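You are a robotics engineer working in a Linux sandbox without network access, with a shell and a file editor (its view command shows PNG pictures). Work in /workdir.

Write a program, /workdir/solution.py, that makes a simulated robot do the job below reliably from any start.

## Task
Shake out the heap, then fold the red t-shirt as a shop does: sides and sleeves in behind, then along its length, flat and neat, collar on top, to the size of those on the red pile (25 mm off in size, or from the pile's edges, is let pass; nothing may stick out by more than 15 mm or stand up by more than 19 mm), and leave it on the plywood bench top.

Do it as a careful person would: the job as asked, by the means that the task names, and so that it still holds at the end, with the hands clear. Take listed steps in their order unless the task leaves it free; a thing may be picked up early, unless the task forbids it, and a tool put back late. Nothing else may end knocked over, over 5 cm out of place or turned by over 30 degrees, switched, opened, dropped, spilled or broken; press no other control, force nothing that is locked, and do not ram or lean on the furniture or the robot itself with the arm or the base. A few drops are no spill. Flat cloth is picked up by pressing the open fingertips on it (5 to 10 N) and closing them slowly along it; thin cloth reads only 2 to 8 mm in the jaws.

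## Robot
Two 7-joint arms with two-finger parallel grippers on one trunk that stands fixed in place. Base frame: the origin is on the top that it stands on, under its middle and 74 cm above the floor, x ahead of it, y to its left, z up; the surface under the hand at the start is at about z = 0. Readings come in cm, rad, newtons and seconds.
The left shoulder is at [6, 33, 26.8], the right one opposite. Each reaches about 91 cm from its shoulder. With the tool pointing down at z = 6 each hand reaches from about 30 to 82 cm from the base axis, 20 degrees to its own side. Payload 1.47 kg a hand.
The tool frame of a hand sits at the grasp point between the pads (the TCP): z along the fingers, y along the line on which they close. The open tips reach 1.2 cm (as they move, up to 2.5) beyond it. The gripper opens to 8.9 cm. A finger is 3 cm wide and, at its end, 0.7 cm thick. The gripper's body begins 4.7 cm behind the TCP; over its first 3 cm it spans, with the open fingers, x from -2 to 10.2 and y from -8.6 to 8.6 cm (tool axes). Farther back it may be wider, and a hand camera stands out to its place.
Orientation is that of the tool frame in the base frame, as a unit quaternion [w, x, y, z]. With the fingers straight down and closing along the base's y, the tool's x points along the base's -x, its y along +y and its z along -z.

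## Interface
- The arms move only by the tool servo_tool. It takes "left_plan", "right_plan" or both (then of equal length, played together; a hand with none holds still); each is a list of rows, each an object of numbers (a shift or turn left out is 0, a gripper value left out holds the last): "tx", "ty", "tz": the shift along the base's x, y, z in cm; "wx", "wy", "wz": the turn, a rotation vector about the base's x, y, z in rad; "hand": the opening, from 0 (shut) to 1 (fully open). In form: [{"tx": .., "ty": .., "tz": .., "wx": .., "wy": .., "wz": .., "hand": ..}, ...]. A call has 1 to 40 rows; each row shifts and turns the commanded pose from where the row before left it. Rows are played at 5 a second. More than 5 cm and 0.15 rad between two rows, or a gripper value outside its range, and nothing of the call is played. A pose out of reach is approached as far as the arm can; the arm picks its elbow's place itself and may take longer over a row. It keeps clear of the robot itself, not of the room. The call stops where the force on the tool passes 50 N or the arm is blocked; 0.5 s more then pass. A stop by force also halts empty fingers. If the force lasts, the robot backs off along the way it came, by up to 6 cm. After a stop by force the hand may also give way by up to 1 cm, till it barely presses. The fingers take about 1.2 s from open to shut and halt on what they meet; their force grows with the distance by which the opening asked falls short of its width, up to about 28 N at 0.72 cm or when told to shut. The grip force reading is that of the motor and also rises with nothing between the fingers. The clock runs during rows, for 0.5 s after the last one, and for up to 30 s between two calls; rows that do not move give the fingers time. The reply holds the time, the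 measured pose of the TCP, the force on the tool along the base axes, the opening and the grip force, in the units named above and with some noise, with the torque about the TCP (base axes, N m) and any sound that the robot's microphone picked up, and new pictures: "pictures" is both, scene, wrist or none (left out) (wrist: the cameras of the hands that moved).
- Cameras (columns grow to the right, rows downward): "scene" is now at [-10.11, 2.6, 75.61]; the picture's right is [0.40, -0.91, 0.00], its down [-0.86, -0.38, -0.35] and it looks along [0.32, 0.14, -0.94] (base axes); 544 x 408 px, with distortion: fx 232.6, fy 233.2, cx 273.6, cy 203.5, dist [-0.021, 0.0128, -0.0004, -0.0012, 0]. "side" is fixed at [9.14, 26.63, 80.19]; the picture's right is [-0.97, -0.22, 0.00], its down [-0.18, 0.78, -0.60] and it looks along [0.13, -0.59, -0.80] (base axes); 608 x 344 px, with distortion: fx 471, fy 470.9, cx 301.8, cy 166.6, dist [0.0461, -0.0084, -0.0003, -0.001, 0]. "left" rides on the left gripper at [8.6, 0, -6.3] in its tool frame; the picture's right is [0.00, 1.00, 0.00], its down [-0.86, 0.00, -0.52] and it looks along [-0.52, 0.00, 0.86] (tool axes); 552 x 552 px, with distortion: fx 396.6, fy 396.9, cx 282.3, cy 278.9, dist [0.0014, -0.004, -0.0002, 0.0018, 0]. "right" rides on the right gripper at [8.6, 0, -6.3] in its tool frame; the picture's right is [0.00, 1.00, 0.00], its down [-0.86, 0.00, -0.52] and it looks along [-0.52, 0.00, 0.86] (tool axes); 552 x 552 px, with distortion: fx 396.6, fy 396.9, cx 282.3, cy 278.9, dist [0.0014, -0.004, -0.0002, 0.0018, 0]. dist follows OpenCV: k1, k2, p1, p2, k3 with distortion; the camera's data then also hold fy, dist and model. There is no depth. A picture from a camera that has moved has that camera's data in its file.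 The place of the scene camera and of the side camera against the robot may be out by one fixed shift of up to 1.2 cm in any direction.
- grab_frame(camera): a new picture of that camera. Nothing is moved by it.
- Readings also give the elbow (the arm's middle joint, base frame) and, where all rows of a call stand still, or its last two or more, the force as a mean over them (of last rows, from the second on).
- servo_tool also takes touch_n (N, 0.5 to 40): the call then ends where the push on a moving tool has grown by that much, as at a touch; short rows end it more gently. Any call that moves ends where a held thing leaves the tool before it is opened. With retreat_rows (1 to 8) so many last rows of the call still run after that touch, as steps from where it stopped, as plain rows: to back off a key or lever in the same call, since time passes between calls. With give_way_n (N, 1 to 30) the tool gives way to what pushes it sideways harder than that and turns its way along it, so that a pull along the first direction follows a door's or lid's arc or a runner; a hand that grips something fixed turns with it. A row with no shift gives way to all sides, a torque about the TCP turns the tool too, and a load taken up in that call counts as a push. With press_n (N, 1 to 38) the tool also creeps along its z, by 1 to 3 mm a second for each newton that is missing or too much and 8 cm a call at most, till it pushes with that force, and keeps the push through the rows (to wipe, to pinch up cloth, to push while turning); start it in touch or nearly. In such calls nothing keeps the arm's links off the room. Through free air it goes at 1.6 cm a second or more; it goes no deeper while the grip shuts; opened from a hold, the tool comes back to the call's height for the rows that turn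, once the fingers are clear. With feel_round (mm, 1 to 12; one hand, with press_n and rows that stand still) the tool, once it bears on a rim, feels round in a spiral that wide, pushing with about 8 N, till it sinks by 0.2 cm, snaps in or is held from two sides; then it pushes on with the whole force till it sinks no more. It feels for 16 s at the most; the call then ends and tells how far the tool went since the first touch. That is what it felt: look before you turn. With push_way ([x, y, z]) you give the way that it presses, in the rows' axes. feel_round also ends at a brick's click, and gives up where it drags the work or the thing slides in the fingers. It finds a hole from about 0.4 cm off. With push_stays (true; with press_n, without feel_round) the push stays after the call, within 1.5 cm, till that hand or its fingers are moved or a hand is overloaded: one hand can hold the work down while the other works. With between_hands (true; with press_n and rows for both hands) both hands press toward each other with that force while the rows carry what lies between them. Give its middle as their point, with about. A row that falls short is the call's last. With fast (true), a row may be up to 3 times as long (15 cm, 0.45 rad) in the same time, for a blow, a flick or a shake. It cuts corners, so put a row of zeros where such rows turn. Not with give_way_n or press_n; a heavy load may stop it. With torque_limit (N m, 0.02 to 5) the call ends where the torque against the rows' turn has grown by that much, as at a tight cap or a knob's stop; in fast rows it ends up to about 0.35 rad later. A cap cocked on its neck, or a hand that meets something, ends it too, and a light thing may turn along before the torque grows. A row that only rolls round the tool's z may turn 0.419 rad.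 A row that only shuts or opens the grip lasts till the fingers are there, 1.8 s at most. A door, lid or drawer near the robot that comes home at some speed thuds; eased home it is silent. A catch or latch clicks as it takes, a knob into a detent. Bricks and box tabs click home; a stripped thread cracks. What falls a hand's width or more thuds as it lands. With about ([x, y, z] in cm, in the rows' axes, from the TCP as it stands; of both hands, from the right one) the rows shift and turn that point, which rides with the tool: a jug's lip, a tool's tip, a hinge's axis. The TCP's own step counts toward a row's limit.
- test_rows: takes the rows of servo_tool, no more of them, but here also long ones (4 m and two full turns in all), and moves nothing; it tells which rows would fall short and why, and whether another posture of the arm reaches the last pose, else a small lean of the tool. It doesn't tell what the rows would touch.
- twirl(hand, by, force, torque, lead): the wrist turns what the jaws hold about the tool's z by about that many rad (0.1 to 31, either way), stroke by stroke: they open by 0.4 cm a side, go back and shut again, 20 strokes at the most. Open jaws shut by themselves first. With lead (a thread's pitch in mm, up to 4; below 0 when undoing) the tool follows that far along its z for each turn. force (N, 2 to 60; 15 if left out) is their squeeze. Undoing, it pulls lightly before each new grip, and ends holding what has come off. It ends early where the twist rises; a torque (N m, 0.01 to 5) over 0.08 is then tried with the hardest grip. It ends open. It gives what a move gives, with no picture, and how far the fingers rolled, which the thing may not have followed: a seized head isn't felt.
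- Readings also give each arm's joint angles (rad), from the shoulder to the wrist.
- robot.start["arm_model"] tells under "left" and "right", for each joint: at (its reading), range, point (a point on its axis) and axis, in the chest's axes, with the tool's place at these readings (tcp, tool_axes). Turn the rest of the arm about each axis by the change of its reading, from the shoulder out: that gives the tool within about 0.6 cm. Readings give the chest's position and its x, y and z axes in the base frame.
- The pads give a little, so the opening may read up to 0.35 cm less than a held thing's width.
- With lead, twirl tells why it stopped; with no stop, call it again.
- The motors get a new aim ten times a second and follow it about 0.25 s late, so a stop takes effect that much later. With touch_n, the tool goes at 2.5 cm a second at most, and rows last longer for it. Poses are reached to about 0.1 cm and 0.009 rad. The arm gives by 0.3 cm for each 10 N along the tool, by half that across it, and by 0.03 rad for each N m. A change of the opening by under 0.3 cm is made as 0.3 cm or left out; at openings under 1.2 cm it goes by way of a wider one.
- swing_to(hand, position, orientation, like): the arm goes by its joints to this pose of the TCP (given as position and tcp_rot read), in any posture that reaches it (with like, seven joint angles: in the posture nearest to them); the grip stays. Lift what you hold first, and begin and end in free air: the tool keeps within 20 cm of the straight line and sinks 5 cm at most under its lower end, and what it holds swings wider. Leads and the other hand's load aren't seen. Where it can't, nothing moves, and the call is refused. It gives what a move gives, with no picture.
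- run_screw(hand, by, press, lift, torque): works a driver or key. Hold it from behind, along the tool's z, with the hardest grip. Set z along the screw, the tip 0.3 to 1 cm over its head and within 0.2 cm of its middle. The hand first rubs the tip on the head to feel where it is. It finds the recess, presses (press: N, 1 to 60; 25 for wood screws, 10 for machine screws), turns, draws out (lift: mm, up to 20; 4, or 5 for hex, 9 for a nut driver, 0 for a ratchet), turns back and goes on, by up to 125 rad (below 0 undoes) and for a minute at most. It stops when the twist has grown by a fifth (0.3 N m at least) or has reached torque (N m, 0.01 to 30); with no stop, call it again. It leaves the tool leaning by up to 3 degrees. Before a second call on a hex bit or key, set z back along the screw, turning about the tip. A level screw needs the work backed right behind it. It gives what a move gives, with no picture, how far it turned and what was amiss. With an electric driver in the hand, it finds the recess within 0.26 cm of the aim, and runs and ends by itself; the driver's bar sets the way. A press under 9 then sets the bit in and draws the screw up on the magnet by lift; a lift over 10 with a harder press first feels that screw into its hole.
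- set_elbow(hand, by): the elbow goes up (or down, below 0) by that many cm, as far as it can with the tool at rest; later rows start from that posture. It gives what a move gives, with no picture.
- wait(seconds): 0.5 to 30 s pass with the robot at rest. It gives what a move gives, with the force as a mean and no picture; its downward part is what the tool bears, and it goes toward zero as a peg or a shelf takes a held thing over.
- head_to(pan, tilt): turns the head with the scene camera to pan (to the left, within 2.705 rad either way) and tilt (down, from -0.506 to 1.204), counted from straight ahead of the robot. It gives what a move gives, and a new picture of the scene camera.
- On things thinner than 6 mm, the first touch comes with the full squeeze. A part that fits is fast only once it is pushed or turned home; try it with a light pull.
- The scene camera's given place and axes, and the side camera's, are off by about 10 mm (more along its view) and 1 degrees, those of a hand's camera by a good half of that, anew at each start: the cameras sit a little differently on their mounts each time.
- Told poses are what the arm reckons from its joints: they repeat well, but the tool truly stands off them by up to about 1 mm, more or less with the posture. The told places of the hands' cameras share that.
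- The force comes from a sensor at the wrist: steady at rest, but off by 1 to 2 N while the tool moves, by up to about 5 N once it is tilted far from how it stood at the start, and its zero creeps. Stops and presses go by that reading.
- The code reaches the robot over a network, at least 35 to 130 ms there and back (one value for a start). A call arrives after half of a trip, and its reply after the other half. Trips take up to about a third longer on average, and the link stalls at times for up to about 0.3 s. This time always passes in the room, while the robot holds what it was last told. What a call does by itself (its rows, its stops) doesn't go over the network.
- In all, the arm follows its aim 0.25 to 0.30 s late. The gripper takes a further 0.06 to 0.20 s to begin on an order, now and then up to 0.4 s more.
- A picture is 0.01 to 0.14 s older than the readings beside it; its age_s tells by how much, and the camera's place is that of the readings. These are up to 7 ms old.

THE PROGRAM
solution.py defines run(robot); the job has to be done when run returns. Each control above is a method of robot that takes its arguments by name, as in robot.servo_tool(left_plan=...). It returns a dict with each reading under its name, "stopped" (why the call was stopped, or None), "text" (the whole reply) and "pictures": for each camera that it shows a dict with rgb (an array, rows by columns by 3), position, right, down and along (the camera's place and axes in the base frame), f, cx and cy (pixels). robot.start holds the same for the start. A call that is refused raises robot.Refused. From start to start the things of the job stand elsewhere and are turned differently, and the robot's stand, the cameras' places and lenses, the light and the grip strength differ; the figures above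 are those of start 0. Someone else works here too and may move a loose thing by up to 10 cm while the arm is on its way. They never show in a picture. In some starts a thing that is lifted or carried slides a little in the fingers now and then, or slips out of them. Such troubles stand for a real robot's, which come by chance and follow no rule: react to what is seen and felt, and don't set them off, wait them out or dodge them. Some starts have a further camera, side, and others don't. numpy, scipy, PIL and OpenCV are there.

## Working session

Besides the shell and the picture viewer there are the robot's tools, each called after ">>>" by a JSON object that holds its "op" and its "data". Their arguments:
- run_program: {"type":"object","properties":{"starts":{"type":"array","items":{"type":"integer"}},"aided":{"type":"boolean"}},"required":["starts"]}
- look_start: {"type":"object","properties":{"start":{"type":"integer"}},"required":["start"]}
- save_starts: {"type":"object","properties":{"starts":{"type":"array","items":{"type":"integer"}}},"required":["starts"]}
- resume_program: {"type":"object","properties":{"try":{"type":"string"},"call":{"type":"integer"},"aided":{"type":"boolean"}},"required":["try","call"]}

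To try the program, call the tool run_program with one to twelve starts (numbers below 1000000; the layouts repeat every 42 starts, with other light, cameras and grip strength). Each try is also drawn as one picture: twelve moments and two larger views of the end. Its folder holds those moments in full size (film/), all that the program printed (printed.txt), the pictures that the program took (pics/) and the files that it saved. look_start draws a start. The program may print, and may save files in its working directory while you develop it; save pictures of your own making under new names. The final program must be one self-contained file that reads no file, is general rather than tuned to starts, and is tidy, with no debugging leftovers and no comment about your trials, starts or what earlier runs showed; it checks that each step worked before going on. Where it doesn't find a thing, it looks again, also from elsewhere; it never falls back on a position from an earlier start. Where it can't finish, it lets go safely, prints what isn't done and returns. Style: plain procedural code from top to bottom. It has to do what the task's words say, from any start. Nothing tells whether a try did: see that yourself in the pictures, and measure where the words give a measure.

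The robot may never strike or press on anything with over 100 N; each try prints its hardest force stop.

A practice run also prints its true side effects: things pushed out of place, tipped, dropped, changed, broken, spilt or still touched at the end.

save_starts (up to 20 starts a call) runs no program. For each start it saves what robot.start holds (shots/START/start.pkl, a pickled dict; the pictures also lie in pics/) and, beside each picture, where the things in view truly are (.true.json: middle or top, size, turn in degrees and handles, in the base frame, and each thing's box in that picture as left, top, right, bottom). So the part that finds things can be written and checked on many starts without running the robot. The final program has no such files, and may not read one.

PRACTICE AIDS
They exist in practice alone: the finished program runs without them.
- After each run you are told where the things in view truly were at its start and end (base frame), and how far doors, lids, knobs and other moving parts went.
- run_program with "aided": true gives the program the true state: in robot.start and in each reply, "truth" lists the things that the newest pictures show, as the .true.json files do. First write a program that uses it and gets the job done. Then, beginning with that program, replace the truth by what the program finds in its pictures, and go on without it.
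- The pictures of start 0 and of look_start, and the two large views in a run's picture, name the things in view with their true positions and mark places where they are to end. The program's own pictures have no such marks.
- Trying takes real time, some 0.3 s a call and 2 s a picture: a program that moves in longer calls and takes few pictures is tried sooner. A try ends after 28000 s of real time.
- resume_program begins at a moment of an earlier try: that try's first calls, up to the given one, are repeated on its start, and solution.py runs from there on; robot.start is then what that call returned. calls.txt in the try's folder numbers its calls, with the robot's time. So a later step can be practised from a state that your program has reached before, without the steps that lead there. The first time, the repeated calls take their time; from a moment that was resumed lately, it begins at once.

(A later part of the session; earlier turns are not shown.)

>>> {"op": "run_program", "data": {"starts": [0,1,2,15,17,21,5,6,11,19,23,39], "aided": true}}

```text
start 0: the program ran to its end; ended at 329 s after 104 calls; force stops 0; side effects: none; picture: runs/015_start0/film.png
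truly, at the start (base frame, cm): plywood bench top top [34.0, -22.0, 0.0], turned -90.0 degrees; red t-shirt middle [18.6, -5.4, 4.6], its own corners (two of the hem, then the upper outer ends) [[8.8, -1.1, 0.2], [12.0, -3.0, 0.2], [9.0, -9.3, 3.0], [9.1, -8.0, 0.4]], the middle of its top edge [24.5, -7.5, 7.9], 13% lying open; washing basket middle [46.3, 27.1, 4.3], turned 151.0 degrees
truly, at the end (base frame, cm): plywood bench top top [34.0, -22.0, 0.0], turned -90.0 degrees; red t-shirt middle [55.0, 12.8, 1.2], its own corners (two of the hem, then the upper outer ends) [[59.8, -5.8, 0.2], [45.3, 1.2, 0.9], [45.8, 17.7, 0.7], [50.4, 10.5, 0.9]], the middle of its top edge [51.1, 5.8, 2.8], 26% lying open; washing basket middle [46.1, 27.1, 5.7], turned 150.0 degrees
Trying again: the basket was not seen
Trying again: a move stopped in row 18 (right hand): the held thing left the tool

start 1: the program ran to its end; ended at 270 s after 77 calls; force stops 0; side effects: none; picture: runs/015_start1/film.png
truly, at the start (base frame, cm): plywood bench top top [34.0, -27.0, 0.0], turned -90.0 degrees; red t-shirt middle [18.7, -10.4, 4.6], its own corners (two of the hem, then the upper outer ends) [[8.8, -6.1, 0.2], [12.0, -8.0, 0.2], [9.0, -14.3, 3.0], [9.1, -13.0, 0.4]], the middle of its top edge [24.5, -12.5, 7.9], 13% lying open; folded red t-shirt middle [21.9, -69.8, 3.7], turned -84.0 degrees; folded red t-shirt middle [23.3, -68.7, 1.7], turned -87.0 degrees; shirt board middle [22.5, -69.4, 0.4], turned -85.0 degrees; washing basket middle [34.3, 27.9, 4.3], turned -176.0 degrees
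truly, at the end (base frame, cm): plywood bench top top [34.0, -27.0, 0.0], turned -90.0 degrees; red t-shirt middle [53.5, 3.6, 1.0], its own corners (two of the hem, then the upper outer ends) [[51.6, -32.0, 1.8], [27.7, -13.8, 0.2], [40.5, 25.6, 0.5], [51.4, 1.1, 0.1]], the middle of its top edge [65.5, 31.2, 0.5], 58% lying open

start 2: the program ran to its end; ended at 290 s after 79 calls; force stops 0; side effects: shirt basket was pushed out of place; picture: runs/015_start2/film.png
truly, at the start (base frame, cm): plywood bench top top [34.0, -27.0, 0.0], turned -90.0 degrees; red t-shirt middle [19.4, -11.6, 4.6], its own corners (two of the hem, then the upper outer ends) [[29.2, -15.9, 0.2], [26.0, -14.0, 0.2], [29.0, -7.7, 3.0], [28.9, -9.0, 0.4]], the middle of its top edge [13.5, -9.5, 7.9], 12% lying open; washing basket middle [33.4, 15.3, 4.3], turned 176.0 degrees; folded red t-shirt middle [16.5, -68.6, 3.7], turned -83.0 degrees; folded red t-shirt middle [18.0, -67.3, 1.7], turned -86.0 degrees; shirt board middle [17.2, -68.1, 0.4], turned -84.0 degrees
truly, at the end (base frame, cm): plywood bench top top [34.0, -27.0, 0.0], turned -90.0 degrees; red t-shirt middle [47.9, 3.2, 1.0], its own corners (two of the hem, then the upper outer ends) [[32.9, 20.0, 0.2], [26.5, -24.9, 0.2], [54.6, -23.1, 0.1], [49.6, 30.5, 2.0]], the middle of its top edge [52.5, 12.8, 1.8], 55% lying open

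start 15: the program ran to its end; ended at 256 s after 76 calls; force stops 0; side effects: none; picture: runs/015_start15/film.png
truly, at the start (base frame, cm): plywood bench top top [34.0, -27.0, 0.0], turned -90.0 degrees; red t-shirt middle [19.6, -12.5, 4.1], its own corners (two of the hem, then the upper outer ends) [[29.1, -11.2, 0.9], [18.8, -14.7, 0.1], [28.2, -1.8, 0.8], [27.1, -18.9, 0.1]], the middle of its top edge [9.0, -9.1, 0.4], 12% lying open; washing basket middle [45.0, 17.1, 4.3], turned 175.0 degrees; folded red t-shirt middle [18.6, -59.4, 3.7], turned -102.0 degrees; folded red t-shirt middle [20.1, -59.1, 1.7], turned -104.0 degrees; shirt board middle [19.3, -59.2, 0.4], turned -103.0 degrees
truly, at the end (base frame, cm): plywood bench top top [34.0, -27.0, 0.0], turned -90.0 degrees; red t-shirt middle [38.1, -31.9, 2.6], its own corners (two of the hem, then the upper outer ends) [[40.3, -41.5, 4.3], [57.9, -17.1, 1.8], [39.9, -43.7, 0.6], [44.3, -34.3, 0.1]], the middle of its top edge [30.8, -43.2, 0.2], 18% lying open

start 17: the program ran to its end; ended at 277 s after 75 calls; force stops 0; side effects: none; picture: runs/015_start17/film.png
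truly, at the start (base frame, cm): plywood bench top top [29.0, -27.0, 0.0], turned -90.0 degrees; red t-shirt middle [14.4, -11.6, 4.6], its own corners (two of the hem, then the upper outer ends) [[24.2, -15.9, 0.2], [21.0, -14.0, 0.2], [24.0, -7.7, 3.0], [23.9, -9.0, 0.4]], the middle of its top edge [8.6, -9.5, 7.9], 12% lying open; folded red t-shirt middle [12.8, -60.3, 3.7], turned -105.0 degrees; folded red t-shirt middle [14.2, -59.6, 1.7], turned -108.0 degrees; washing basket middle [36.0, 19.2, 4.3], turned 177.0 degrees; shirt board middle [13.5, -60.1, 0.4], turned -107.0 degrees
truly, at the end (base frame, cm): plywood bench top top [29.0, -27.0, 0.0], turned -90.0 degrees; red t-shirt middle [47.9, 2.9, 0.9], its own corners (two of the hem, then the upper outer ends) [[44.5, 17.3, 1.0], [56.5, 28.6, 4.1], [42.9, 10.0, 0.1], [55.7, -21.3, 1.5]], the middle of its top edge [29.8, -17.7, 0.8], 56% lying open

start 21: the program ran to its end; ended at 299 s after 82 calls; force stops 0; side effects: none; picture: runs/015_start21/film.png
truly, at the start (base frame, cm): plywood bench top top [34.0, -27.0, 0.0], turned -90.0 degrees; red t-shirt middle [19.6, -12.5, 4.1], its own corners (two of the hem, then the upper outer ends) [[29.1, -11.2, 0.9], [18.8, -14.7, 0.1], [28.2, -1.8, 0.8], [27.2, -18.9, 0.1]], the middle of its top edge [9.0, -9.1, 0.4], 12% lying open; washing basket middle [48.5, 15.9, 4.3], turned -169.0 degrees; folded red t-shirt middle [16.2, -67.5, 3.7], turned -85.0 degrees; folded red t-shirt middle [17.7, -66.6, 1.7], turned -88.0 degrees; shirt board middle [16.8, -67.1, 0.4], turned -87.0 degrees
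truly, at the end (base frame, cm): plywood bench top top [34.0, -27.0, 0.0], turned -90.0 degrees; red t-shirt middle [49.7, -4.3, 0.8], its own corners (two of the hem, then the upper outer ends) [[57.4, 36.7, 0.2], [35.3, 14.1, 0.4], [55.5, -32.3, 1.2], [22.3, 1.0, 0.3]], the middle of its top edge [45.0, -28.4, 0.2], 60% lying open

start 5: the program ran to its end; ended at 274 s after 77 calls; force stops 0; side effects: none; picture: runs/015_start5/film.png
truly, at the start (base frame, cm): plywood bench top top [21.0, -8.0, 0.0], turned 90.0 degrees; red t-shirt middle [36.3, -24.6, 4.6], its own corners (two of the hem, then the upper outer ends) [[46.2, -28.9, 0.2], [43.0, -27.0, 0.2], [46.0, -20.7, 3.0], [45.9, -22.1, 0.4]], the middle of its top edge [30.5, -22.5, 7.9], 13% lying open; washing basket middle [26.8, -55.6, 4.3], turned 20.0 degrees
truly, at the end (base frame, cm): plywood bench top top [21.0, -8.0, 0.0], turned 90.0 degrees; red t-shirt middle [48.5, -17.2, 0.9], its own corners (two of the hem, then the upper outer ends) [[59.5, -57.3, 0.4], [23.8, -42.1, 0.2], [31.9, 8.0, 0.4], [40.9, -6.4, 2.7]], the middle of its top edge [60.5, 10.0, 3.6], 60% lying open

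start 6: the program ran to its end; ended at 293 s after 79 calls; force stops 0; side effects: tee pile was pushed out of place; picture: runs/015_start6/film.png
truly, at the start (base frame, cm): plywood bench top top [21.0, -8.0, 0.0], turned 90.0 degrees; red t-shirt middle [36.3, -24.6, 4.6], its own corners (two of the hem, then the upper outer ends) [[46.2, -28.9, 0.2], [43.0, -27.0, 0.2], [46.0, -20.7, 3.0], [45.9, -22.1, 0.4]], the middle of its top edge [30.5, -22.5, 7.9], 13% lying open; washing basket middle [28.5, -57.2, 4.3], turned 29.0 degrees; folded red t-shirt middle [37.3, 22.5, 3.7], turned 94.0 degrees; folded red t-shirt middle [35.8, 21.6, 1.7], turned 92.0 degrees; shirt board middle [36.7, 22.1, 0.4], turned 93.0 degrees
truly, at the end (base frame, cm): plywood bench top top [21.0, -8.0, 0.0], turned 90.0 degrees; red t-shirt middle [43.2, -29.5, 0.9], its own corners (two of the hem, then the upper outer ends) [[59.7, -10.9, 1.8], [27.5, -4.6, 4.9], [44.8, -29.2, 0.1], [60.0, -57.1, 1.5]], the middle of its top edge [27.0, -53.3, 1.5], 57% lying open

start 11: the program ran to its end; ended at 625 s after 221 calls; force stops 0; side effects: stage tee on the floor; picture: runs/015_start11/film.png
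truly, at the start (base frame, cm): plywood bench top top [21.0, 22.0, 0.0], turned 90.0 degrees; red t-shirt middle [36.4, 5.4, 4.6], its own corners (two of the hem, then the upper outer ends) [[46.2, 1.1, 0.2], [43.0, 3.0, 0.2], [46.0, 9.3, 3.0], [45.9, 7.9, 0.4]], the middle of its top edge [30.5, 7.5, 7.9], 13% lying open; folded red t-shirt middle [32.1, 62.0, 3.7], turned 89.0 degrees; washing basket middle [30.0, -20.6, 4.3], turned 12.0 degrees; folded red t-shirt middle [30.4, 61.7, 1.7], turned 87.0 degrees; shirt board middle [31.5, 61.6, 0.4], turned 88.0 degrees
truly, at the end (base frame, cm): plywood bench top top [21.0, 22.0, 0.0], turned 90.0 degrees; red t-shirt middle [72.6, -7.1, -72.3], its own corners (two of the hem, then the upper outer ends) [[64.7, -9.0, -73.8], [58.5, 10.2, -73.7], [85.3, 11.8, -73.9], [93.0, -20.2, -73.2]], the middle of its top edge [85.5, -23.3, -73.8], 37% lying open

start 19: the program ran to its end; ended at 265 s after 72 calls; force stops 0; side effects: none; picture: runs/015_start19/film.png
truly, at the start (base frame, cm): plywood bench top top [21.0, 22.0, 0.0], turned 90.0 degrees; red t-shirt middle [35.4, 7.5, 4.1], its own corners (two of the hem, then the upper outer ends) [[25.9, 6.2, 0.9], [36.2, 9.7, 0.1], [26.8, -3.2, 0.8], [27.9, 13.9, 0.1]], the middle of its top edge [46.0, 4.0, 0.4], 12% lying open; folded red t-shirt middle [31.8, 62.8, 3.7], turned 75.0 degrees; folded red t-shirt middle [30.4, 62.2, 1.7], turned 72.0 degrees; shirt board middle [31.1, 62.6, 0.4], turned 73.0 degrees; washing basket middle [30.4, -28.5, 4.3], turned 20.0 degrees
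truly, at the end (base frame, cm): plywood bench top top [21.0, 22.0, 0.0], turned 90.0 degrees; red t-shirt middle [49.3, 4.7, 0.7], its own corners (two of the hem, then the upper outer ends) [[29.8, -8.3, 0.5], [61.3, -36.5, 0.9], [21.1, -3.2, 0.7], [58.9, 31.0, 0.9]], the middle of its top edge [40.2, 29.2, 0.2], 55% lying open

start 23: the program ran to its end; ended at 257 s after 70 calls; force stops 0; side effects: none; picture: runs/015_start23/film.png
truly, at the start (base frame, cm): plywood bench top top [21.0, -18.0, 0.0], turned 90.0 degrees; red t-shirt middle [35.4, -32.5, 4.1], its own corners (two of the hem, then the upper outer ends) [[25.9, -33.8, 0.9], [36.2, -30.3, 0.1], [26.7, -43.2, 0.8], [27.9, -26.1, 0.1]], the middle of its top edge [46.0, -36.0, 0.4], 12% lying open; washing basket middle [27.4, -63.3, 4.3], turned -25.0 degrees; folded red t-shirt middle [36.7, 21.9, 3.7], turned 106.0 degrees; folded red t-shirt middle [35.6, 21.0, 1.7], turned 103.0 degrees; shirt board middle [36.2, 21.4, 0.4], turned 105.0 degrees
truly, at the end (base frame, cm): plywood bench top top [21.0, -18.0, 0.0], turned 90.0 degrees; red t-shirt middle [35.4, -33.1, 2.7], its own corners (two of the hem, then the upper outer ends) [[24.4, -35.0, 0.8], [34.7, -30.8, 0.1], [27.9, -45.9, 1.1], [26.6, -24.4, 0.1]], the middle of its top edge [44.6, -38.0, 0.3], 14% lying open

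start 39: the program ran to its end; ended at 424 s after 134 calls; force stops 0; side effects: none; picture: runs/015_start39/film.png
truly, at the start (base frame, cm): plywood bench top top [21.0, -8.0, 0.0], turned 90.0 degrees; red t-shirt middle [35.4, -22.5, 4.1], its own corners (two of the hem, then the upper outer ends) [[25.9, -23.8, 0.9], [36.2, -20.3, 0.1], [26.8, -33.2, 0.8], [27.9, -16.1, 0.1]], the middle of its top edge [46.0, -25.9, 0.4], 12% lying open; washing basket middle [26.0, -59.7, 4.3], turned 10.0 degrees; folded red t-shirt middle [37.6, 31.5, 3.7], turned 88.0 degrees; folded red t-shirt middle [35.9, 31.5, 1.7], turned 86.0 degrees
truly, at the end (base frame, cm): plywood bench top top [21.0, -8.0, 0.0], turned 90.0 degrees; red t-shirt middle [46.8, -29.7, 0.6], its own corners (two of the hem, then the upper outer ends) [[60.1, 11.1, 1.5], [32.3, -20.4, 2.0], [57.2, -64.3, 3.9], [32.6, -17.6, 0.1]], the middle of its top edge [31.3, -51.5, 0.2], 59% lying open
```

```bash
cd /workdir; for s in 0 1 2 15 17 21 5 6 11 19 23 39; do echo "=== $s"; grep -vE '^    [lrB] |^  (floor|bench|pile|basket|work|set down)|^  \[' runs/015_start$s/log.txt | grep -vE 'look_round|look_closely|swing_to|set_elbow|carry_basket|rows pinch|^    T|rows shake|look_down|head_to|start' | sed 's/np.float64//g; s/<shake_out//; s/<take_lowest//; s/look_at/LOOK/' | cut -c1-150 | awk '{printf "%s |", $0} /rows lay|fold_/{print ""}' | sed 's/  */ /g; s/cpu [0-9.]*//g' | cut -c1-700 | head -14; echo; done
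```

```text
=== 0
{'jaws': 'x', 'stretch': 1.5, 'opening': 4.5, 'arc': 1.0, 'inset': 2.3, 'peak': 9.0} | cuts [(25, 0.0), (22, 0.0), (21, 0.0), (20, 0.0)] |#27 [ 631 ] 73.0 32rows LOOK | corner (36.5-2.9j) | grip left H0 3.8 | grip left H0 3.8 |#30 [ 954 ] 87.6 32rows LOOK | corner (36.1-6.4j) | grip right S1 1.5 | length 72.4 |#37 [ 1322 ] 110.0 17rows lay |
 cuts [(93, 4.1), (83, 0.0), (59, 0.0)] | cut 1 (82.1+26.1j) -138.3 hem 0.0 (1.6+22.5j) -0.6 neck 0.0 true front True | grip left S1 0.4 |#41 [ 1643 ] 129.2 32rows LOOK | corner (26.8-6.9j) | grip right H0 1.9 | length 73.6 |#47 [ 2073 ] 149.2 17rows lay |
 cuts [(96, 3.0), (84, 0.0), (63, 0.0), (63, 0.3)] | cut 1 (86.4-20.5j) 138.6 hem 0.61 (5.7+28.3j) -10.5 neck 0.7 true front False | grip right H0 2.1 | length 67.2 |#55 [ 2463 ] 175.1 19rows lay<turn_over WARN {'l pole/5': 1.2} |
{'jaws': 'x', 'stretch': 1.5, 'opening': 4.5, 'arc': 1.0, 'inset': 2.3, 'peak': 9.0} | cuts [(95, 0.0), (61, 0.4)] | cut 1 (39.9-40j) 75.4 hem 1.0 (-1.1+20.3j) 5.9 neck 0.0 true front False | far edge 61 -24.8 -11.5 crooked 1.0 |#60 [ 2949 ] 203.3 25rows lay<turn_over |
{'jaws': 'x', 'stretch': 1.5, 'opening': 4.5, 'arc': 1.0, 'inset': 2.3, 'peak': 9.0} | cuts [(109, 8.3), (56, 0.0)] | cut 1 (47.9-43.3j) 89.3 hem 0.99 (-1.7+23.4j) 1.4 neck 1.4 true front True | far edge 59 -15.6 -14.8 crooked 1.0 |#64 [ 3258 ] 221.6 25rows lay<turn_over WARN {'r basket/9': 1.2, 'r short': 3.8} |
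{'jaws': 'y', 'stretch': 1.5, 'opening': 4.5, 'arc': 1.0, 'inset': 2.3, 'peak': 9.0} | cuts [(108, 5.7), (54, 0.1)] | cut 1 (47-43.6j) 88.7 hem 1.0 (-1.9+22j) 3.4 neck 0.0 true front False | far edge 59 -17.3 -15.8 crooked 0.7 | flaps {'left': (9.23419624342958), 'right': (6.405081751683959)} sleeve 59.0 43.0 |#70 [ 3520 ] 245.9 5rows fold_near_side |
#71 [ 3557 ] 247.4 4rows fold_near_side |
 strip 71.0 30.8 arm 29.4 drag 7.9 rise 0.0 |#75 [ 3782 ] 262.2 7rows fold_length |
#76 [ 3826 ] 264.4 7rows fold_length |
#77 [ 3867 ] 266.3 6rows fold_length |
 package {'middle': array([ 51.8, -24.8, 0. ]), 'axis': array([0., 1., 0.]), 'length': (33.9), 'width': (31.3)} |MISHAP the basket was not seen |#85 [ 3976 ] 286.0 4rows move_basket |MISHAP a move stopped in row 18 (right hand): the held thing left the tool |#93 [ 4074 ] 303.6 6rows move_basket |

=== 1
{'jaws': 'y', 'stretch': 1.5, 'opening': 4.5, 'arc': 1.0, 'inset': 3.5, 'peak': 16.0} | cuts [(24, 0.0), (24, 0.0), (23, 0.0)] |#27 [ 599 ] 71.0 34rows LOOK | corner (32.3-2.7j) | grip left H0 2.8 | grip left H0 2.8 |#30 [ 932 ] 85.4 32rows LOOK | corner (40.7-15.6j) | grip right S1 1.2 | length 76.2 |#37 [ 1316 ] 108.9 18rows lay |
 cuts [(108, 6.3), (91, 1.3), (67, 0.0), (59, 0.0)] | cut -1 (87.7+20.1j) -140.4 hem 0.7 (8.2-31.3j) 18.7 neck 0.0 true front True | grip left S0 1.2 |#41 [ 1662 ] 128.4 31rows LOOK | corner (34.1-8.4j) | grip right S1 0.6 | length 72.4 |#48 [ 2178 ] 153.7 17rows lay |
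 cuts [] | grip right H1 4.1 |#52 [ 2450 ] 172.8 32rows LOOK | corner (38.1+7.5j) | grip left S0 0.4 | length 69.1 |#58 [ 2836 ] 192.3 17rows lay |
 cuts [(97, 7.0), (77, 0.0), (60, 0.0), (52, 0.0)] | cut 1 (86.6-21.2j) 143.4 hem 0.26 (6.2+27.1j) 11.8 neck 0.0 true front True | far edge 37 5.1 -29.2 crooked 10.9 | grip right H1 6.8 | length 53.3 |#66 [ 3575 ] 226.1 21rows lay<turn_over WARN {'l pole/5': 1.1} |
{'jaws': 'x', 'stretch': 1.5, 'opening': 4.5, 'arc': 1.0, 'inset': 3.5, 'peak': 16.0} | cuts [(56, 0.0)] | grip right H0 10.8 |#70 [ 3862 ] 243.6 32rows LOOK | corner (48.1+4.2j) | grip left S0 13.2 | length 59.1 |#76 [ 4213 ] 265.7 17rows lay |

=== 2
{'jaws': 'x', 'stretch': 1.5, 'opening': 3.6, 'arc': 0.6, 'inset': 3.5, 'peak': 4.0} | cuts [(27, 1.0), (25, 0.0), (23, 0.0)] |#28 [ 452 ] 72.9 34rows LOOK | corner (31+0.1j) | grip left S1 1.6 | grip left S1 1.6 |#31 [ 793 ] 88.2 33rows LOOK | corner (42-7.6j) | grip right H0 2.3 | length 70.1 |#38 [ 1187 ] 111.0 17rows lay |
 cuts [(86, 8.0), (56, 0.0), (51, 0.0)] | cut 1 (81.2-29.5j) 119.2 hem 0.71 (1.5+21.3j) 20.3 neck 0.8 true front False | grip right H0 1.3 | length 64.0 |#45 [ 1697 ] 139.0 19rows lay<turn_over WARN {'l pole/5': 2.7} |
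{'jaws': 'y', 'stretch': 1.5, 'opening': 3.6, 'arc': 0.6, 'inset': 3.5, 'peak': 4.0} | cuts [(44, 0.0), (43, 0.0), (38, 0.0)] | grip right S1 0.3 |#50 [ 2194 ] 167.7 30rows LOOK | corner (33.1+11.6j) | grip left H0 2.2 | length 80.8 |#57 [ 2677 ] 194.8 17rows lay |
 cuts [(112, 4.1), (105, 2.6), (65, 0.0), (62, 0.0)] | cut -1 (84.7+19.3j) -144.0 hem 0.6 (6.8-28.6j) 12.4 neck 0.0 true front True | grip left S0 2.0 |#62 [ 3284 ] 224.4 31rows LOOK | corner (35.8-1.2j) | grip right H1 2.4 | length 58.1 |#68 [ 3745 ] 246.9 18rows lay |
 cuts [(43, 0.2)] | grip right S1 10.5 |#72 [ 4030 ] 266.1 33rows LOOK | corner (50.3+2.3j) | grip left S0 5.8 | length 57.2 |#78 [ 4295 ] 285.6 17rows lay |

=== 15
{'jaws': 'y', 'stretch': 1.5, 'opening': 3.6, 'arc': 0.6, 'inset': 3.5, 'peak': 16.0} | cuts [(25, 0.0), (24, 0.0), (23, 0.0)] |#27 [ 476 ] 69.5 33rows LOOK WARN {'r short': 2.7} | corner (25.6+0j) | grip left H0 2.6 | grip left H0 2.6 |#30 [ 848 ] 84.7 34rows LOOK | corner (35.9-17.1j) | grip right S1 1.6 | length 77.0 |#37 [ 1232 ] 105.6 17rows lay |
 cuts [(110, 5.5), (98, 2.8), (67, 0.8), (63, 0.0)] | cut -1 (83.9+24j) -134.3 hem 0.61 (4.4-25.5j) 2.7 neck 0.0 true front True | grip left S0 3.2 |#41 [ 1555 ] 122.9 31rows LOOK | corner (43.1-7.2j) | grip right S1 2.2 | length 56.5 |#47 [ 2003 ] 141.0 18rows lay |
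 cuts [] | grip right H0 2.3 |#51 [ 2322 ] 159.3 31rows LOOK | corner (35.7+3.1j) | grip left S1 1.0 | length 68.1 |#57 [ 2751 ] 179.4 18rows lay |
 cuts [(47, 0.0), (47, 0.0)] | grip right H1 1.9 |#61 [ 3125 ] 198.6 33rows LOOK | corner (33.4+1.6j) | grip left S0 1.6 | length 74.6 |#68 [ 3593 ] 220.7 17rows lay |
 cuts [(80, 2.9), (55, 0.4), (42, 0.4)] | cut -1 (83.7-21.2j) 141.7 hem 0.0 (1.3-22.9j) 0.4 neck 0.0 true front True | far edge 61 26.9 22.2 crooked 8.6 | grip right H1 1.7 |MISHAP a move stopped in row 14 (left hand): the held thing left the tool |#75 [ 4196 ] 252.1 8rows |

=== 17
{'jaws': 'y', 'stretch': 0.5, 'opening': 4.5, 'arc': 0.6, 'inset': 3.5, 'peak': 9.0} | cuts [(24, 0.0), (24, 0.0), (23, 0.0), (23, 0.0)] |#26 [ 473 ] 70.2 33rows LOOK | corner (38.8-3j) | grip left S1 6.5 | grip left S1 6.5 |#29 [ 902 ] 85.0 34rows LOOK | corner (38.2+5.2j) | grip right H0 1.8 | length 64.6 |#36 [ 1341 ] 107.5 19rows lay |
 cuts [(87, 9.4), (59, 0.0), (56, 0.0), (45, 1.0)] | cut 1 (73.5-34.2j) 109.1 hem 0.65 (3.1+13.1j) 21.6 neck 3.0 true front False | grip right H0 1.9 | length 60.8 |#43 [ 1851 ] 132.6 19rows lay<turn_over |
{'jaws': 'y', 'stretch': 0.5, 'opening': 4.5, 'arc': 0.6, 'inset': 3.5, 'peak': 9.0} | cuts [(68, 1.0), (55, 0.0), (50, 0.0)] | cut 1 (48.1-38.2j) 82.4 hem 0.87 (3.4+25.4j) 3.5 neck 0.0 true front False | far edge 59 -15.6 -9.2 crooked 2.0 |#48 [ 2303 ] 161.3 26rows lay<turn_over |
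{'jaws': 'y', 'stretch': 0.5, 'opening': 4.5, 'arc': 0.6, 'inset': 3.5, 'peak': 9.0} | cuts [(78, 1.6), (46, 0.0), (42, 0.0), (38, 0.0)] | cut 1 (55.4-39j) 89.1 hem 0.99 (4.4+25.7j) 0.1 neck 0.0 true front True |#52 [ 2562 ] 177.9 26rows lay<turn_over |
{'jaws': 'x', 'stretch': 0.5, 'opening': 4.5, 'arc': 0.6, 'inset': 3.5, 'peak': 9.0} | cuts [(51, 0.0), (42, 0.0), (40, 0.0)] | grip right S1 10.9 |#57 [ 3106 ] 202.5 30rows LOOK | corner (34.7-4.5j) | grip left H0 2.6 | length 57.4 |#64 [ 3752 ] 228.1 17rows lay |
 cuts [(47, 1.6), (46, 0.0), (45, 0.6)] | grip right S0 6.8 |#68 [ 4116 ] 250.0 31rows LOOK | corner (46.8+2j) | grip left H1 8.0 | length 52.1 |#74 [ 4405 ] 272.1 16rows lay |

=== 21
{'jaws': 'y', 'stretch': 1.5, 'opening': 4.5, 'arc': 1.0, 'inset': 3.5, 'peak': 9.0} | cuts [(30, 1.2), (25, 0.0), (23, 0.0), (22, 0.0)] |#27 [ 457 ] 76.1 32rows LOOK | corner (25.3-0.1j) | grip left H0 2.8 | grip left H0 2.8 |#30 [ 818 ] 93.2 31rows LOOK | corner (41.4-7.4j) | grip right S1 0.4 | length 75.7 |#36 [ 1171 ] 114.8 17rows lay |
 cuts [(111, 7.3), (102, 3.9), (67, 0.0), (67, 0.4)] | cut -1 (87.6+23.2j) -142.0 hem 0.68 (9.9-27.6j) 8.1 neck 0.0 true front True | grip left S0 1.0 |#40 [ 1484 ] 134.7 35rows LOOK | corner (36.4-2.5j) | grip right H1 3.6 | length 58.1 |#46 [ 2050 ] 158.2 18rows lay |
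 cuts [(51, 0.0), (49, 0.0), (48, 0.0)] | grip right S1 16.8 |#50 [ 2369 ] 175.8 29rows LOOK | corner (50.8-3.4j) | grip left H0 2.2 | length 56.6 |#56 [ 2844 ] 195.2 17rows lay |
 cuts [(49, 0.8), (46, 0.0), (40, 0.5)] | grip right H1 1.7 |#60 [ 3284 ] 214.8 31rows LOOK | corner (46.9-5j) | grip left H0 1.8 | length 46.2 |#66 [ 3654 ] 233.9 16rows lay |
 cuts [(50, 0.8), (45, 0.0), (32, 0.0)] |#70 [ 3937 ] 254.3 34rows LOOK | corner (36.4-11.6j) | grip right S1 9.1 | grip right S1 9.1 |#74 [ 4236 ] 271.0 34rows LOOK | corner (37.4+6.8j) | grip left H0 1.8 | length 72.6 |#81 [ 4463 ] 294.0 17rows lay |

=== 5
{'jaws': 'x', 'stretch': 1.5, 'opening': 4.5, 'arc': 0.6, 'inset': 2.3, 'peak': 9.0} | cuts [(29, 0.0), (29, 1.3), (24, 0.0)] |MISHAP the fingers did not catch the shirt | cuts [(26, 0.0), (25, 0.0), (23, 0.0)] |#31 [ 897 ] 88.7 35rows LOOK | corner (35.6-1j) | grip left S1 2.2 | grip left S1 2.2 |#34 [ 1177 ] 102.9 32rows LOOK | corner (48.8-9j) | grip right H1 3.2 | length 51.4 |#40 [ 1548 ] 121.6 16rows lay |
 cuts [(64, 1.0), (44, 0.1), (40, 0.0), (40, 0.0)] | grip right H0 4.4 |#44 [ 1971 ] 145.3 39rows LOOK | corner (31.6+16.9j) | grip left S1 10.8 | length 69.9 |#50 [ 2345 ] 164.9 16rows lay |
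 cuts [] | grip right H1 1.7 |#54 [ 2521 ] 179.3 39rows LOOK stopped in row 8 (right hand): the held thing left the tool; the commanded pose is now the measured one |MISHAP a move stopped in row 8 (right hand): the held thing left the tool | cuts [(32, 0.0)] | grip right H1 0.9 |#58 [ 2828 ] 198.7 34rows LOOK | corner (36.8+14j) | grip left S0 1.4 | length 64.2 |#64 [ 3353 ] 219.7 16rows lay |
 cuts [(31, 0.0)] | grip right H0 1.3 |#69 [ 3850 ] 250.1 35rows LOOK | corner (35.8+16.7j) | grip left S0 12.8 | length 67.6 |#76 [ 4160 ] 269.7 16rows lay |

=== 6
{'jaws': 'x', 'stretch': 1.5, 'opening': 3.6, 'arc': 1.0, 'inset': 3.5, 'peak': 4.0} | cuts [(25, 0.0), (25, 0.0), (23, 0.0)] |#26 [ 434 ] 67.9 34rows LOOK | corner (37.4-0.5j) | grip left S1 3.1 | grip left S1 3.1 |#29 [ 851 ] 86.0 29rows LOOK | corner (43.5-0.6j) | grip right H1 1.8 | length 64.0 |#36 [ 1391 ] 118.2 18rows lay |
 cuts [(49, 0.2)] | grip right H0 1.2 |#41 [ 1907 ] 148.7 39rows LOOK | corner (28.5+3.7j) | grip left S0 8.7 | length 58.4 |#47 [ 2313 ] 166.5 17rows lay |
 cuts [(79, 5.3), (50, 0.2), (49, 0.0), (43, 0.0)] | cut 1 (42.3-64.9j) 80.3 hem 0.84 (2.1+21.7j) 9.2 neck 0.0 true front False | far edge 61 -20.0 -10.7 crooked 2.4 | grip right H1 3.4 | length 62.8 |#56 [ 2841 ] 196.9 19rows lay<turn_over |
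{'jaws': 'y', 'stretch': 1.5, 'opening': 3.6, 'arc': 1.0, 'inset': 3.5, 'peak': 4.0} | cuts [(42, 1.5)] | grip right H0 2.2 |#60 [ 3307 ] 222.7 40rows LOOK |#61 [ 3327 ] 224.0 3rows LOOK | corner (24.3-1.6j) | grip left S0 17.3 | length 59.2 |#67 [ 3669 ] 241.1 17rows lay |
 cuts [(48, 0.0), (40, 0.0), (39, 0.0), (35, 0.0)] | grip right S0 0.9 |#72 [ 4094 ] 271.8 35rows LOOK | corner (25-3.7j) | grip left H0 0.9 | length 54.8 |#78 [ 4313 ] 288.1 16rows lay |

=== 11
{'jaws': 'x', 'stretch': 0.5, 'opening': 3.6, 'arc': 0.6, 'inset': 3.5, 'peak': 9.0} | cuts [(25, 0.0), (24, 0.0)] |#26 [ 408 ] 68.3 35rows LOOK | corner (35.6+0.6j) | grip left S1 3.4 | grip left S1 3.4 |#29 [ 777 ] 83.0 34rows LOOK | corner (41.8-10.6j) | grip right H0 1.5 | length 75.2 |#36 [ 1216 ] 107.0 17rows lay |
 cuts [(82, 8.9), (56, 0.3)] | cut 1 (80.4-31.6j) 110.2 hem 0.66 (1.8+22.8j) -0.1 neck 0.0 true front False | grip right S0 1.1 |#41 [ 1707 ] 136.3 33rows LOOK | corner (34.7+9.1j) | grip left S1 1.4 | length 71.8 |#47 [ 2165 ] 156.9 18rows lay |
 cuts [(44, 0.0), (34, 0.0)] |#51 [ 2459 ] 175.6 35rows LOOK | corner (27.8-19.9j) | grip right S0 0.3 | grip right S0 0.3 |#55 [ 2989 ] 201.4 34rows LOOK | corner (42.1+26.4j) | grip left H1 1.8 | length 81.4 |#62 [ 3537 ] 231.7 17rows lay |
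 cuts [(83, 1.0), (49, 0.0), (46, 0.8)] | cut 1 (81.2+22.3j) -143.7 hem 0.0 (1.8+22.6j) -0.5 neck 0.0 true front False | far edge 69 -26.6 -20.8 crooked 10.3 | grip left H1 3.0 | length 72.5 |#69 [ 3908 ] 257.1 19rows lay<turn_over |
{'jaws': 'x', 'stretch': 0.5, 'opening': 3.6, 'arc': 0.6, 'inset': 3.5, 'peak': 9.0} |MISHAP the shirt was not seen |MISHAP the shirt was not seen |MISHAP the shirt was not seen |MISHAP the shirt was not seen |MISHAP the shirt was not seen |MISHAP the shirt was not seen |MISHAP the shirt was not seen |MISHAP the shirt was not seen |MISHAP the shirt was not seen |MISHAP the shirt was not seen |MISHAP the shirt was not seen |MISHAP the shirt was not seen |MISHAP the shirt was not seen |MISHAP the shirt was not seen |MISHAP the shirt was not seen |MISHAP the shirt was not seen |MISHAP the shirt was not seen |MISHAP the shirt was not seen |MISHAP the shirt was not seen |MISHAP the shirt was not 

=== 19
{'jaws': 'y', 'stretch': 1.5, 'opening': 3.6, 'arc': 0.6, 'inset': 2.3, 'peak': 4.0} | cuts [(27, 0.0), (26, 0.0), (25, 0.0)] |#26 [ 564 ] 71.1 32rows LOOK | corner (37.9+8.1j) | grip left H0 2.9 | grip left H0 2.9 |#29 [ 894 ] 86.3 34rows LOOK | corner (38.3-17.4j) | grip right S1 1.0 | length 76.2 |#35 [ 1218 ] 107.5 17rows lay |
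 cuts [(78, 0.0), (56, 0.5)] | cut 1 (83.3+20.4j) -141.3 hem 0.0 (1.2+22.9j) -0.4 neck 0.0 true front True | far edge 70 -28.6 -25.1 crooked 9.1 | grip left H0 4.1 | length 73.9 |#42 [ 1688 ] 133.8 20rows lay<turn_over |
{'jaws': 'y', 'stretch': 1.5, 'opening': 3.6, 'arc': 0.6, 'inset': 2.3, 'peak': 4.0} | cuts [(85, 6.4), (58, 2.0), (49, 0.0), (34, 0.0)] | cut -1 (83.1+35.3j) -117.4 hem 0.66 (1.5-24.4j) -4.9 neck 0.0 true front True | grip left H0 3.8 | length 62.2 |#50 [ 2338 ] 166.5 20rows lay<turn_over |
{'jaws': 'y', 'stretch': 1.5, 'opening': 3.6, 'arc': 0.6, 'inset': 2.3, 'peak': 4.0} | cuts [(64, 6.3), (46, 0.0), (42, 0.0), (40, 0.0)] | grip left S1 8.2 |#54 [ 2666 ] 187.4 33rows LOOK | corner (37.4-10.3j) | grip right H0 1.5 | length 75.1 |#61 [ 3359 ] 217.6 17rows lay |
 cuts [(69, 2.4), (60, 0.7), (60, 0.0), (52, 0.0)] | cut 1 (88.2-24j) 148.7 hem 0.18 (2.2+26.2j) 2.5 neck 0.0 true front False | grip right H1 0.4 |#65 [ 3649 ] 236.8 34rows LOOK | corner (43.3+21.1j) | grip left S0 6.1 | length 74.2 |#71 [ 4047 ] 260.1 17rows lay |

=== 23
{'jaws': 'y', 'stretch': 0.5, 'opening': 3.6, 'arc': 0.6, 'inset': 2.3, 'peak': 9.0} | cuts [(25, 0.0), (23, 0.0)] |MISHAP the left arm has no room | cuts [(26, 0.0), (22, 0.0)] |MISHAP the left arm has no room | cuts [(26, 0.0), (24, 0.3), (23, 0.7)] |MISHAP the left arm has no room | cuts [(26, 0.2), (26, 0.0), (22, 0.0), (21, 0.0)] |MISHAP the left arm has no room | cuts [(29, 2.3), (27, 0.0), (25, 0.0), (21, 0.0)] |MISHAP the left arm has no room | cuts [(28, 0.0), (23, 0.3), (20, 0.0)] |MISHAP the left arm has no room | cuts [(28, 0.0), (26, 0.0), (25, 0.8)] |MISHAP the left arm has no room | cuts [(30, 2.3), (28, 0.0), (24, 1.3), (23, 0.1)] |MISHAP the left arm has no room | cuts [(28,

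=== 39
{'jaws': 'x', 'stretch': 1.5, 'opening': 4.5, 'arc': 1.0, 'inset': 3.5, 'peak': 9.0} | cuts [(27, 0.0), (25, 0.0), (22, 0.0)] |#28 [ 619 ] 79.0 36rows LOOK | corner (21+13.5j) | grip left H0 2.1 | grip left H0 2.1 |#31 [ 920 ] 94.8 33rows LOOK WARN {'l pile/12': 1.4} | corner (39-19.7j) | grip right S1 2.1 | length 74.7 |#37 [ 1249 ] 116.4 16rows lay |
 cuts [(86, 3.3), (58, 0.0), (49, 0.0), (48, 0.0)] | cut 1 (79.5-4.5j) -135.8 hem 0.0 (1.4+22.7j) -0.5 neck 0.0 true front True |MISHAP a hand did not get down to the shirt | cuts [(83, 2.4), (50, 0.0)] | cut 1 (79.3-4.5j) -135.9 hem 0.0 (1.4+22.7j) -0.4 neck 0.0 true front True |MISHAP a hand did not get down to the shirt | cuts [(94, 5.3), (57, 0.0), (39, 0.1)] | cut 1 (79.2-4.5j) -136.0 hem 0.0 (1.4+22.4j) -0.7 neck 0.0 true front True |MISHAP a hand did not get down to the shirt | cuts [(83, 2.3), (49, 0.0), (48, 0.0)] | cut 1 (79.4-4.5j) -135.9 hem 0.0 (1.4+22.7j) -0.4 neck 0.0 true front True |MISHAP a hand did not get down to the shirt | cuts [(85, 3.0), (50, 0.0), (49, 0.2)] | cut 1 
```

```bash
cd /workdir; cat dev/tops.py; cat dev/replay.py | head -60; cat dev/lg.py
```

```text
"""python3 dev/tops.py RUN 'start:call,call ...' | start:@tagpart  -> top views"""
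exec(open('/workdir/dev/replay.py').read())
def top(r,xr=(10,76),yr=None,step=0.2,z=0.5,cams=('left','right')):
    ps=[p for c,p in r['pictures'].items() if c in cams]
    c=r['T']['centre'][1] if r['T'] else np.mean([p['position'][1] for p in ps])
    yr=yr or (c+42,c-42)
    pts=grid(np.arange(xr[1],xr[0],-step),np.arange(yr[0],yr[1],-step),z)
    L=np.array([np.dstack([sample(p,p['rgb'][...,k].astype(np.float32),pts) for k in range(3)]) for p in ps])
    d=np.array([np.linalg.norm(pts-np.array(p['position']),axis=-1) for p in ps])+1e3*np.isnan(L[...,0])
    im=np.nan_to_num(np.take_along_axis(L,d.argmin(0)[None,...,None],0)[0]); im=np.ascontiguousarray((255*(im/255)**0.7).astype(np.uint8))
    if r['T']:
        for nm,q in zip(['H0','H1','S1','S0','N'],r['T']['own_corners']+[r['T']['neck']]):
            u=(int((yr[0]-q[1])/step),int((xr[1]-q[0])/step)); cv2.circle(im,u,2,(0,255,255),-1); cv2.putText(im,nm,(u[0]+3,u[1]),0,0.35,(0,255,255),1)
    return im
if __name__=='__main__':
    run_=sys.argv[1]; ims=[]
    for a in sys.argv[2].split():
        s,w=a.split(':'); calls=open_run(f'{run_}_start{s}')
        ns=[r['n'] for r in calls if w[1:] in r['tag'] and ('left' in r['pictures'] or 'right' in r['pictures'])] if w[0]=='@' else [int(x) for x in w.split(',')]
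        if w[0]=='@': ns=ns[int(os.environ.get('SKIP',0)):]
        for n in ns:
            r=calls[n]; at_call(calls,n)
            if os.environ.get('CAM'): ims+=[label(r['pictures'][c]['rgb'],f'{s} #{n} {c} {r["tag"]}') for c in os.environ['CAM'].split(',') if c in r['pictures']]
            else: ims.append(label(top(r,step=float(os.environ.get('STEP',0.2))),f'{s} #{n} {r["tag"]}'))
    sheet(ims,int(os.environ.get('COLS',4)),scale=float(os.environ.get('SC',1)))
"""load pictures of a run as the program sees them: calls = open_run('009_start1'); calls[n]['pictures'][cam]"""
import json,re,ast,cv2,numpy as np,pickle,os,glob,sys
os.makedirs('/tmp/mock',exist_ok=True); _src=open('/workdir/solution.py').read(); os.chdir('/tmp/mock')
exec(_src)
log=print
def open_run(d,load=True):
    d=d if d.startswith('/') else '/workdir/runs/'+d
    calls=[]
    with open(d+'/calls.pkl','rb') as f:
        while True:
            try: calls.append(pickle.load(f))
            except Exception: break
    files={c:sorted(glob.glob(d+f'/pics/*_{c}.png')) for c in ('left','right','scene','side')}
    cur={}
    for r in calls:
        cur=dict(cur,**{k:v for k,v in r.items() if k not in('pictures','ROOM')})
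        r['T']=next((t for t in r.get('truth',[]) if t['name']=='red t-shirt'),None)
        for c,p in r['pictures'].items():
            f=files[c].pop(0) if files[c] else None
            p.update(name=c,readings=cur,file=f,n=r['n'])
            if load and f: p['rgb']=cv2.imread(f)[...,::-1].copy()
    NOW.update(calls[0]); ROOM.clear(); ROOM.update([r['ROOM'] for r in calls if r['ROOM'] is not None][-1])
    return calls
def at_call(calls,n):
    for r in calls[:n+1]: NOW.update({k:v for k,v in r.items() if k not in('pictures','ROOM')})
def sheet(ims,cols,out='/workdir/dev/t.png',scale=1):
    ims=[cv2.resize(i,None,fx=scale,fy=scale,interpolation=cv2.INTER_AREA if scale<1 else cv2.INTER_CUBIC) for i in ims]
    h=max(i.shape[0] for i in ims); w=max(i.shape[1] for i in ims); rows=(len(ims)+cols-1)//cols
    o=np.zeros((rows*h,cols*w,3),np.uint8)
    for k,im in enumerate(ims):
        if im.ndim==2: im=np.dstack([im]*3)
        y=k//cols*h;x=k%cols*w;o[y:y+im.shape[0],x:x+im.shape[1]]=im
    cv2.imwrite(out,o[...,::-1])
def label(im,t,y=14):
    im=np.ascontiguousarray(im); cv2.putText(im,str(t),(3,y),0,0.5,(255,255,0),1); return im
import pickle,glob,numpy as np
def calls(d):
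    c=[];f=open(f'/workdir/runs/{d}/calls.pkl','rb')
    while True:
        try:c.append(pickle.load(f))
        except Exception:break
    return c
```

View /workdir/runs/015_start0/film.png

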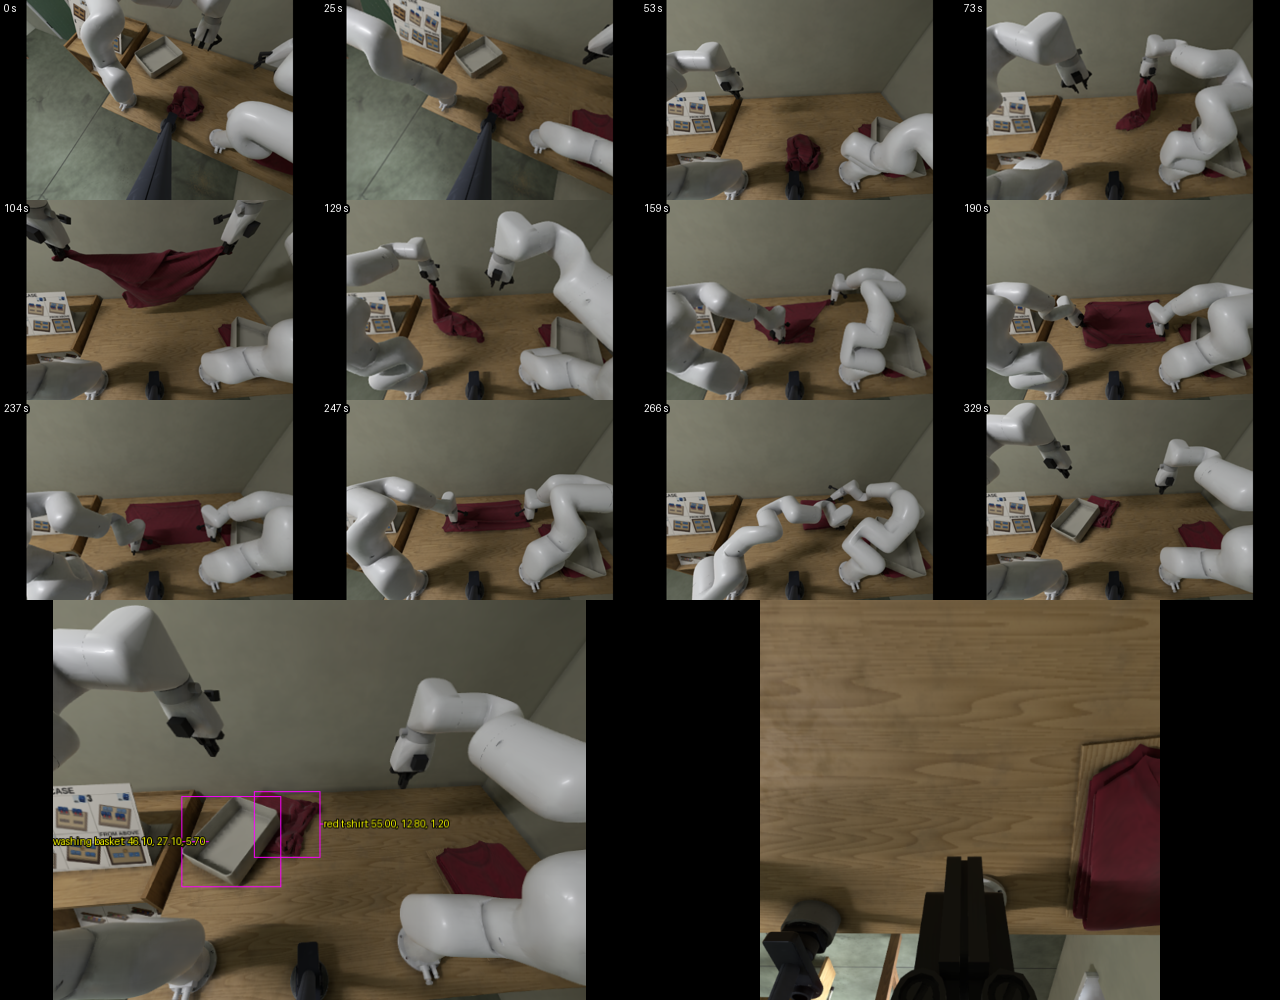

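```bash
cd /workdir; export OPENBLAS_NUM_THREADS=1; SKIP=1 COLS=4 python3 dev/tops.py 015 '0:@look_down'
```

```text
(no output)
```

View /workdir/dev/t.png

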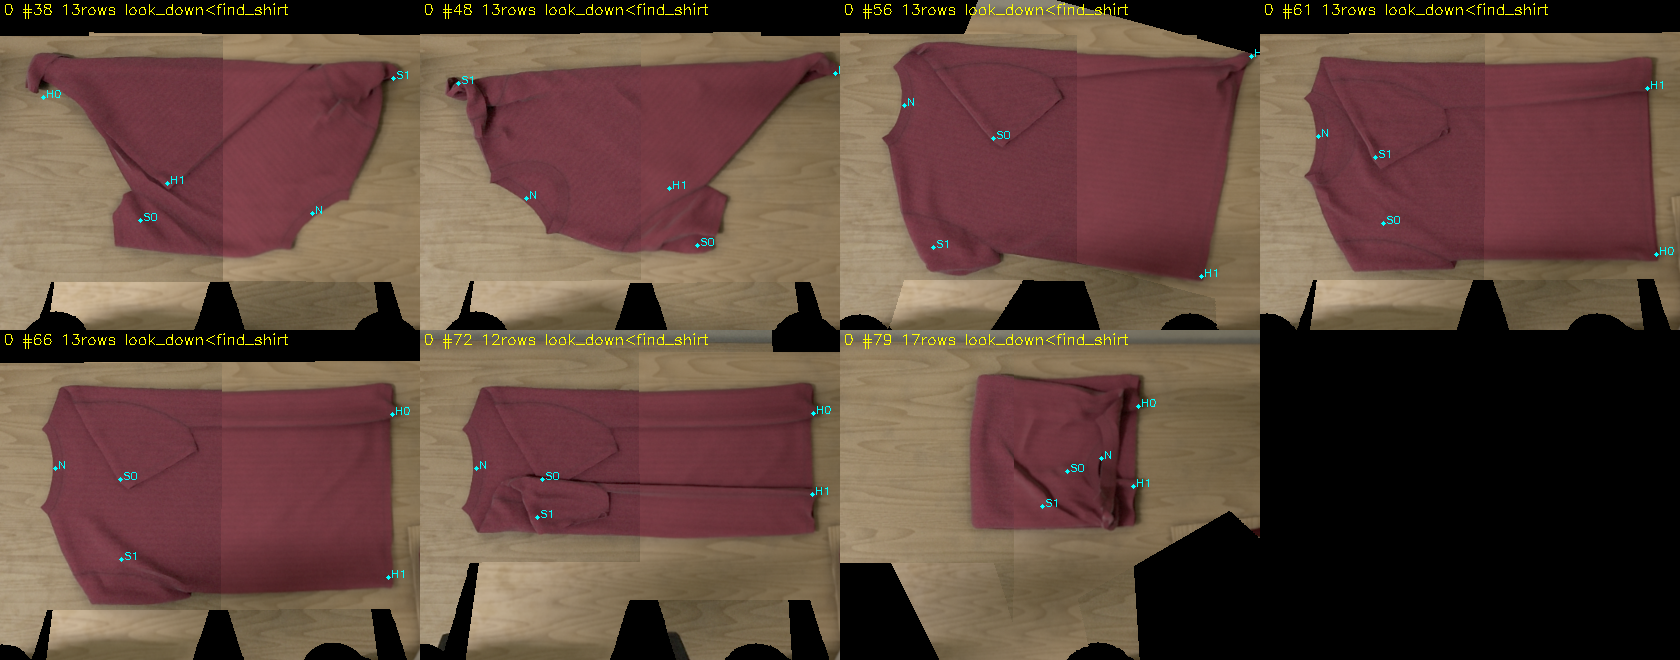

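```bash
cd /workdir; export OPENBLAS_NUM_THREADS=1; SKIP=1 COLS=5 STEP=0.25 python3 dev/tops.py 015 '1:@look_down 2:@look_down 15:@look_down 17:@look_down'; cp dev/t.png dev/t_a.png; SKIP=1 COLS=5 STEP=0.25 python3 dev/tops.py 015 '21:@look_down 5:@look_down 6:@look_down 19:@look_down'
```

```text
(no output)
```

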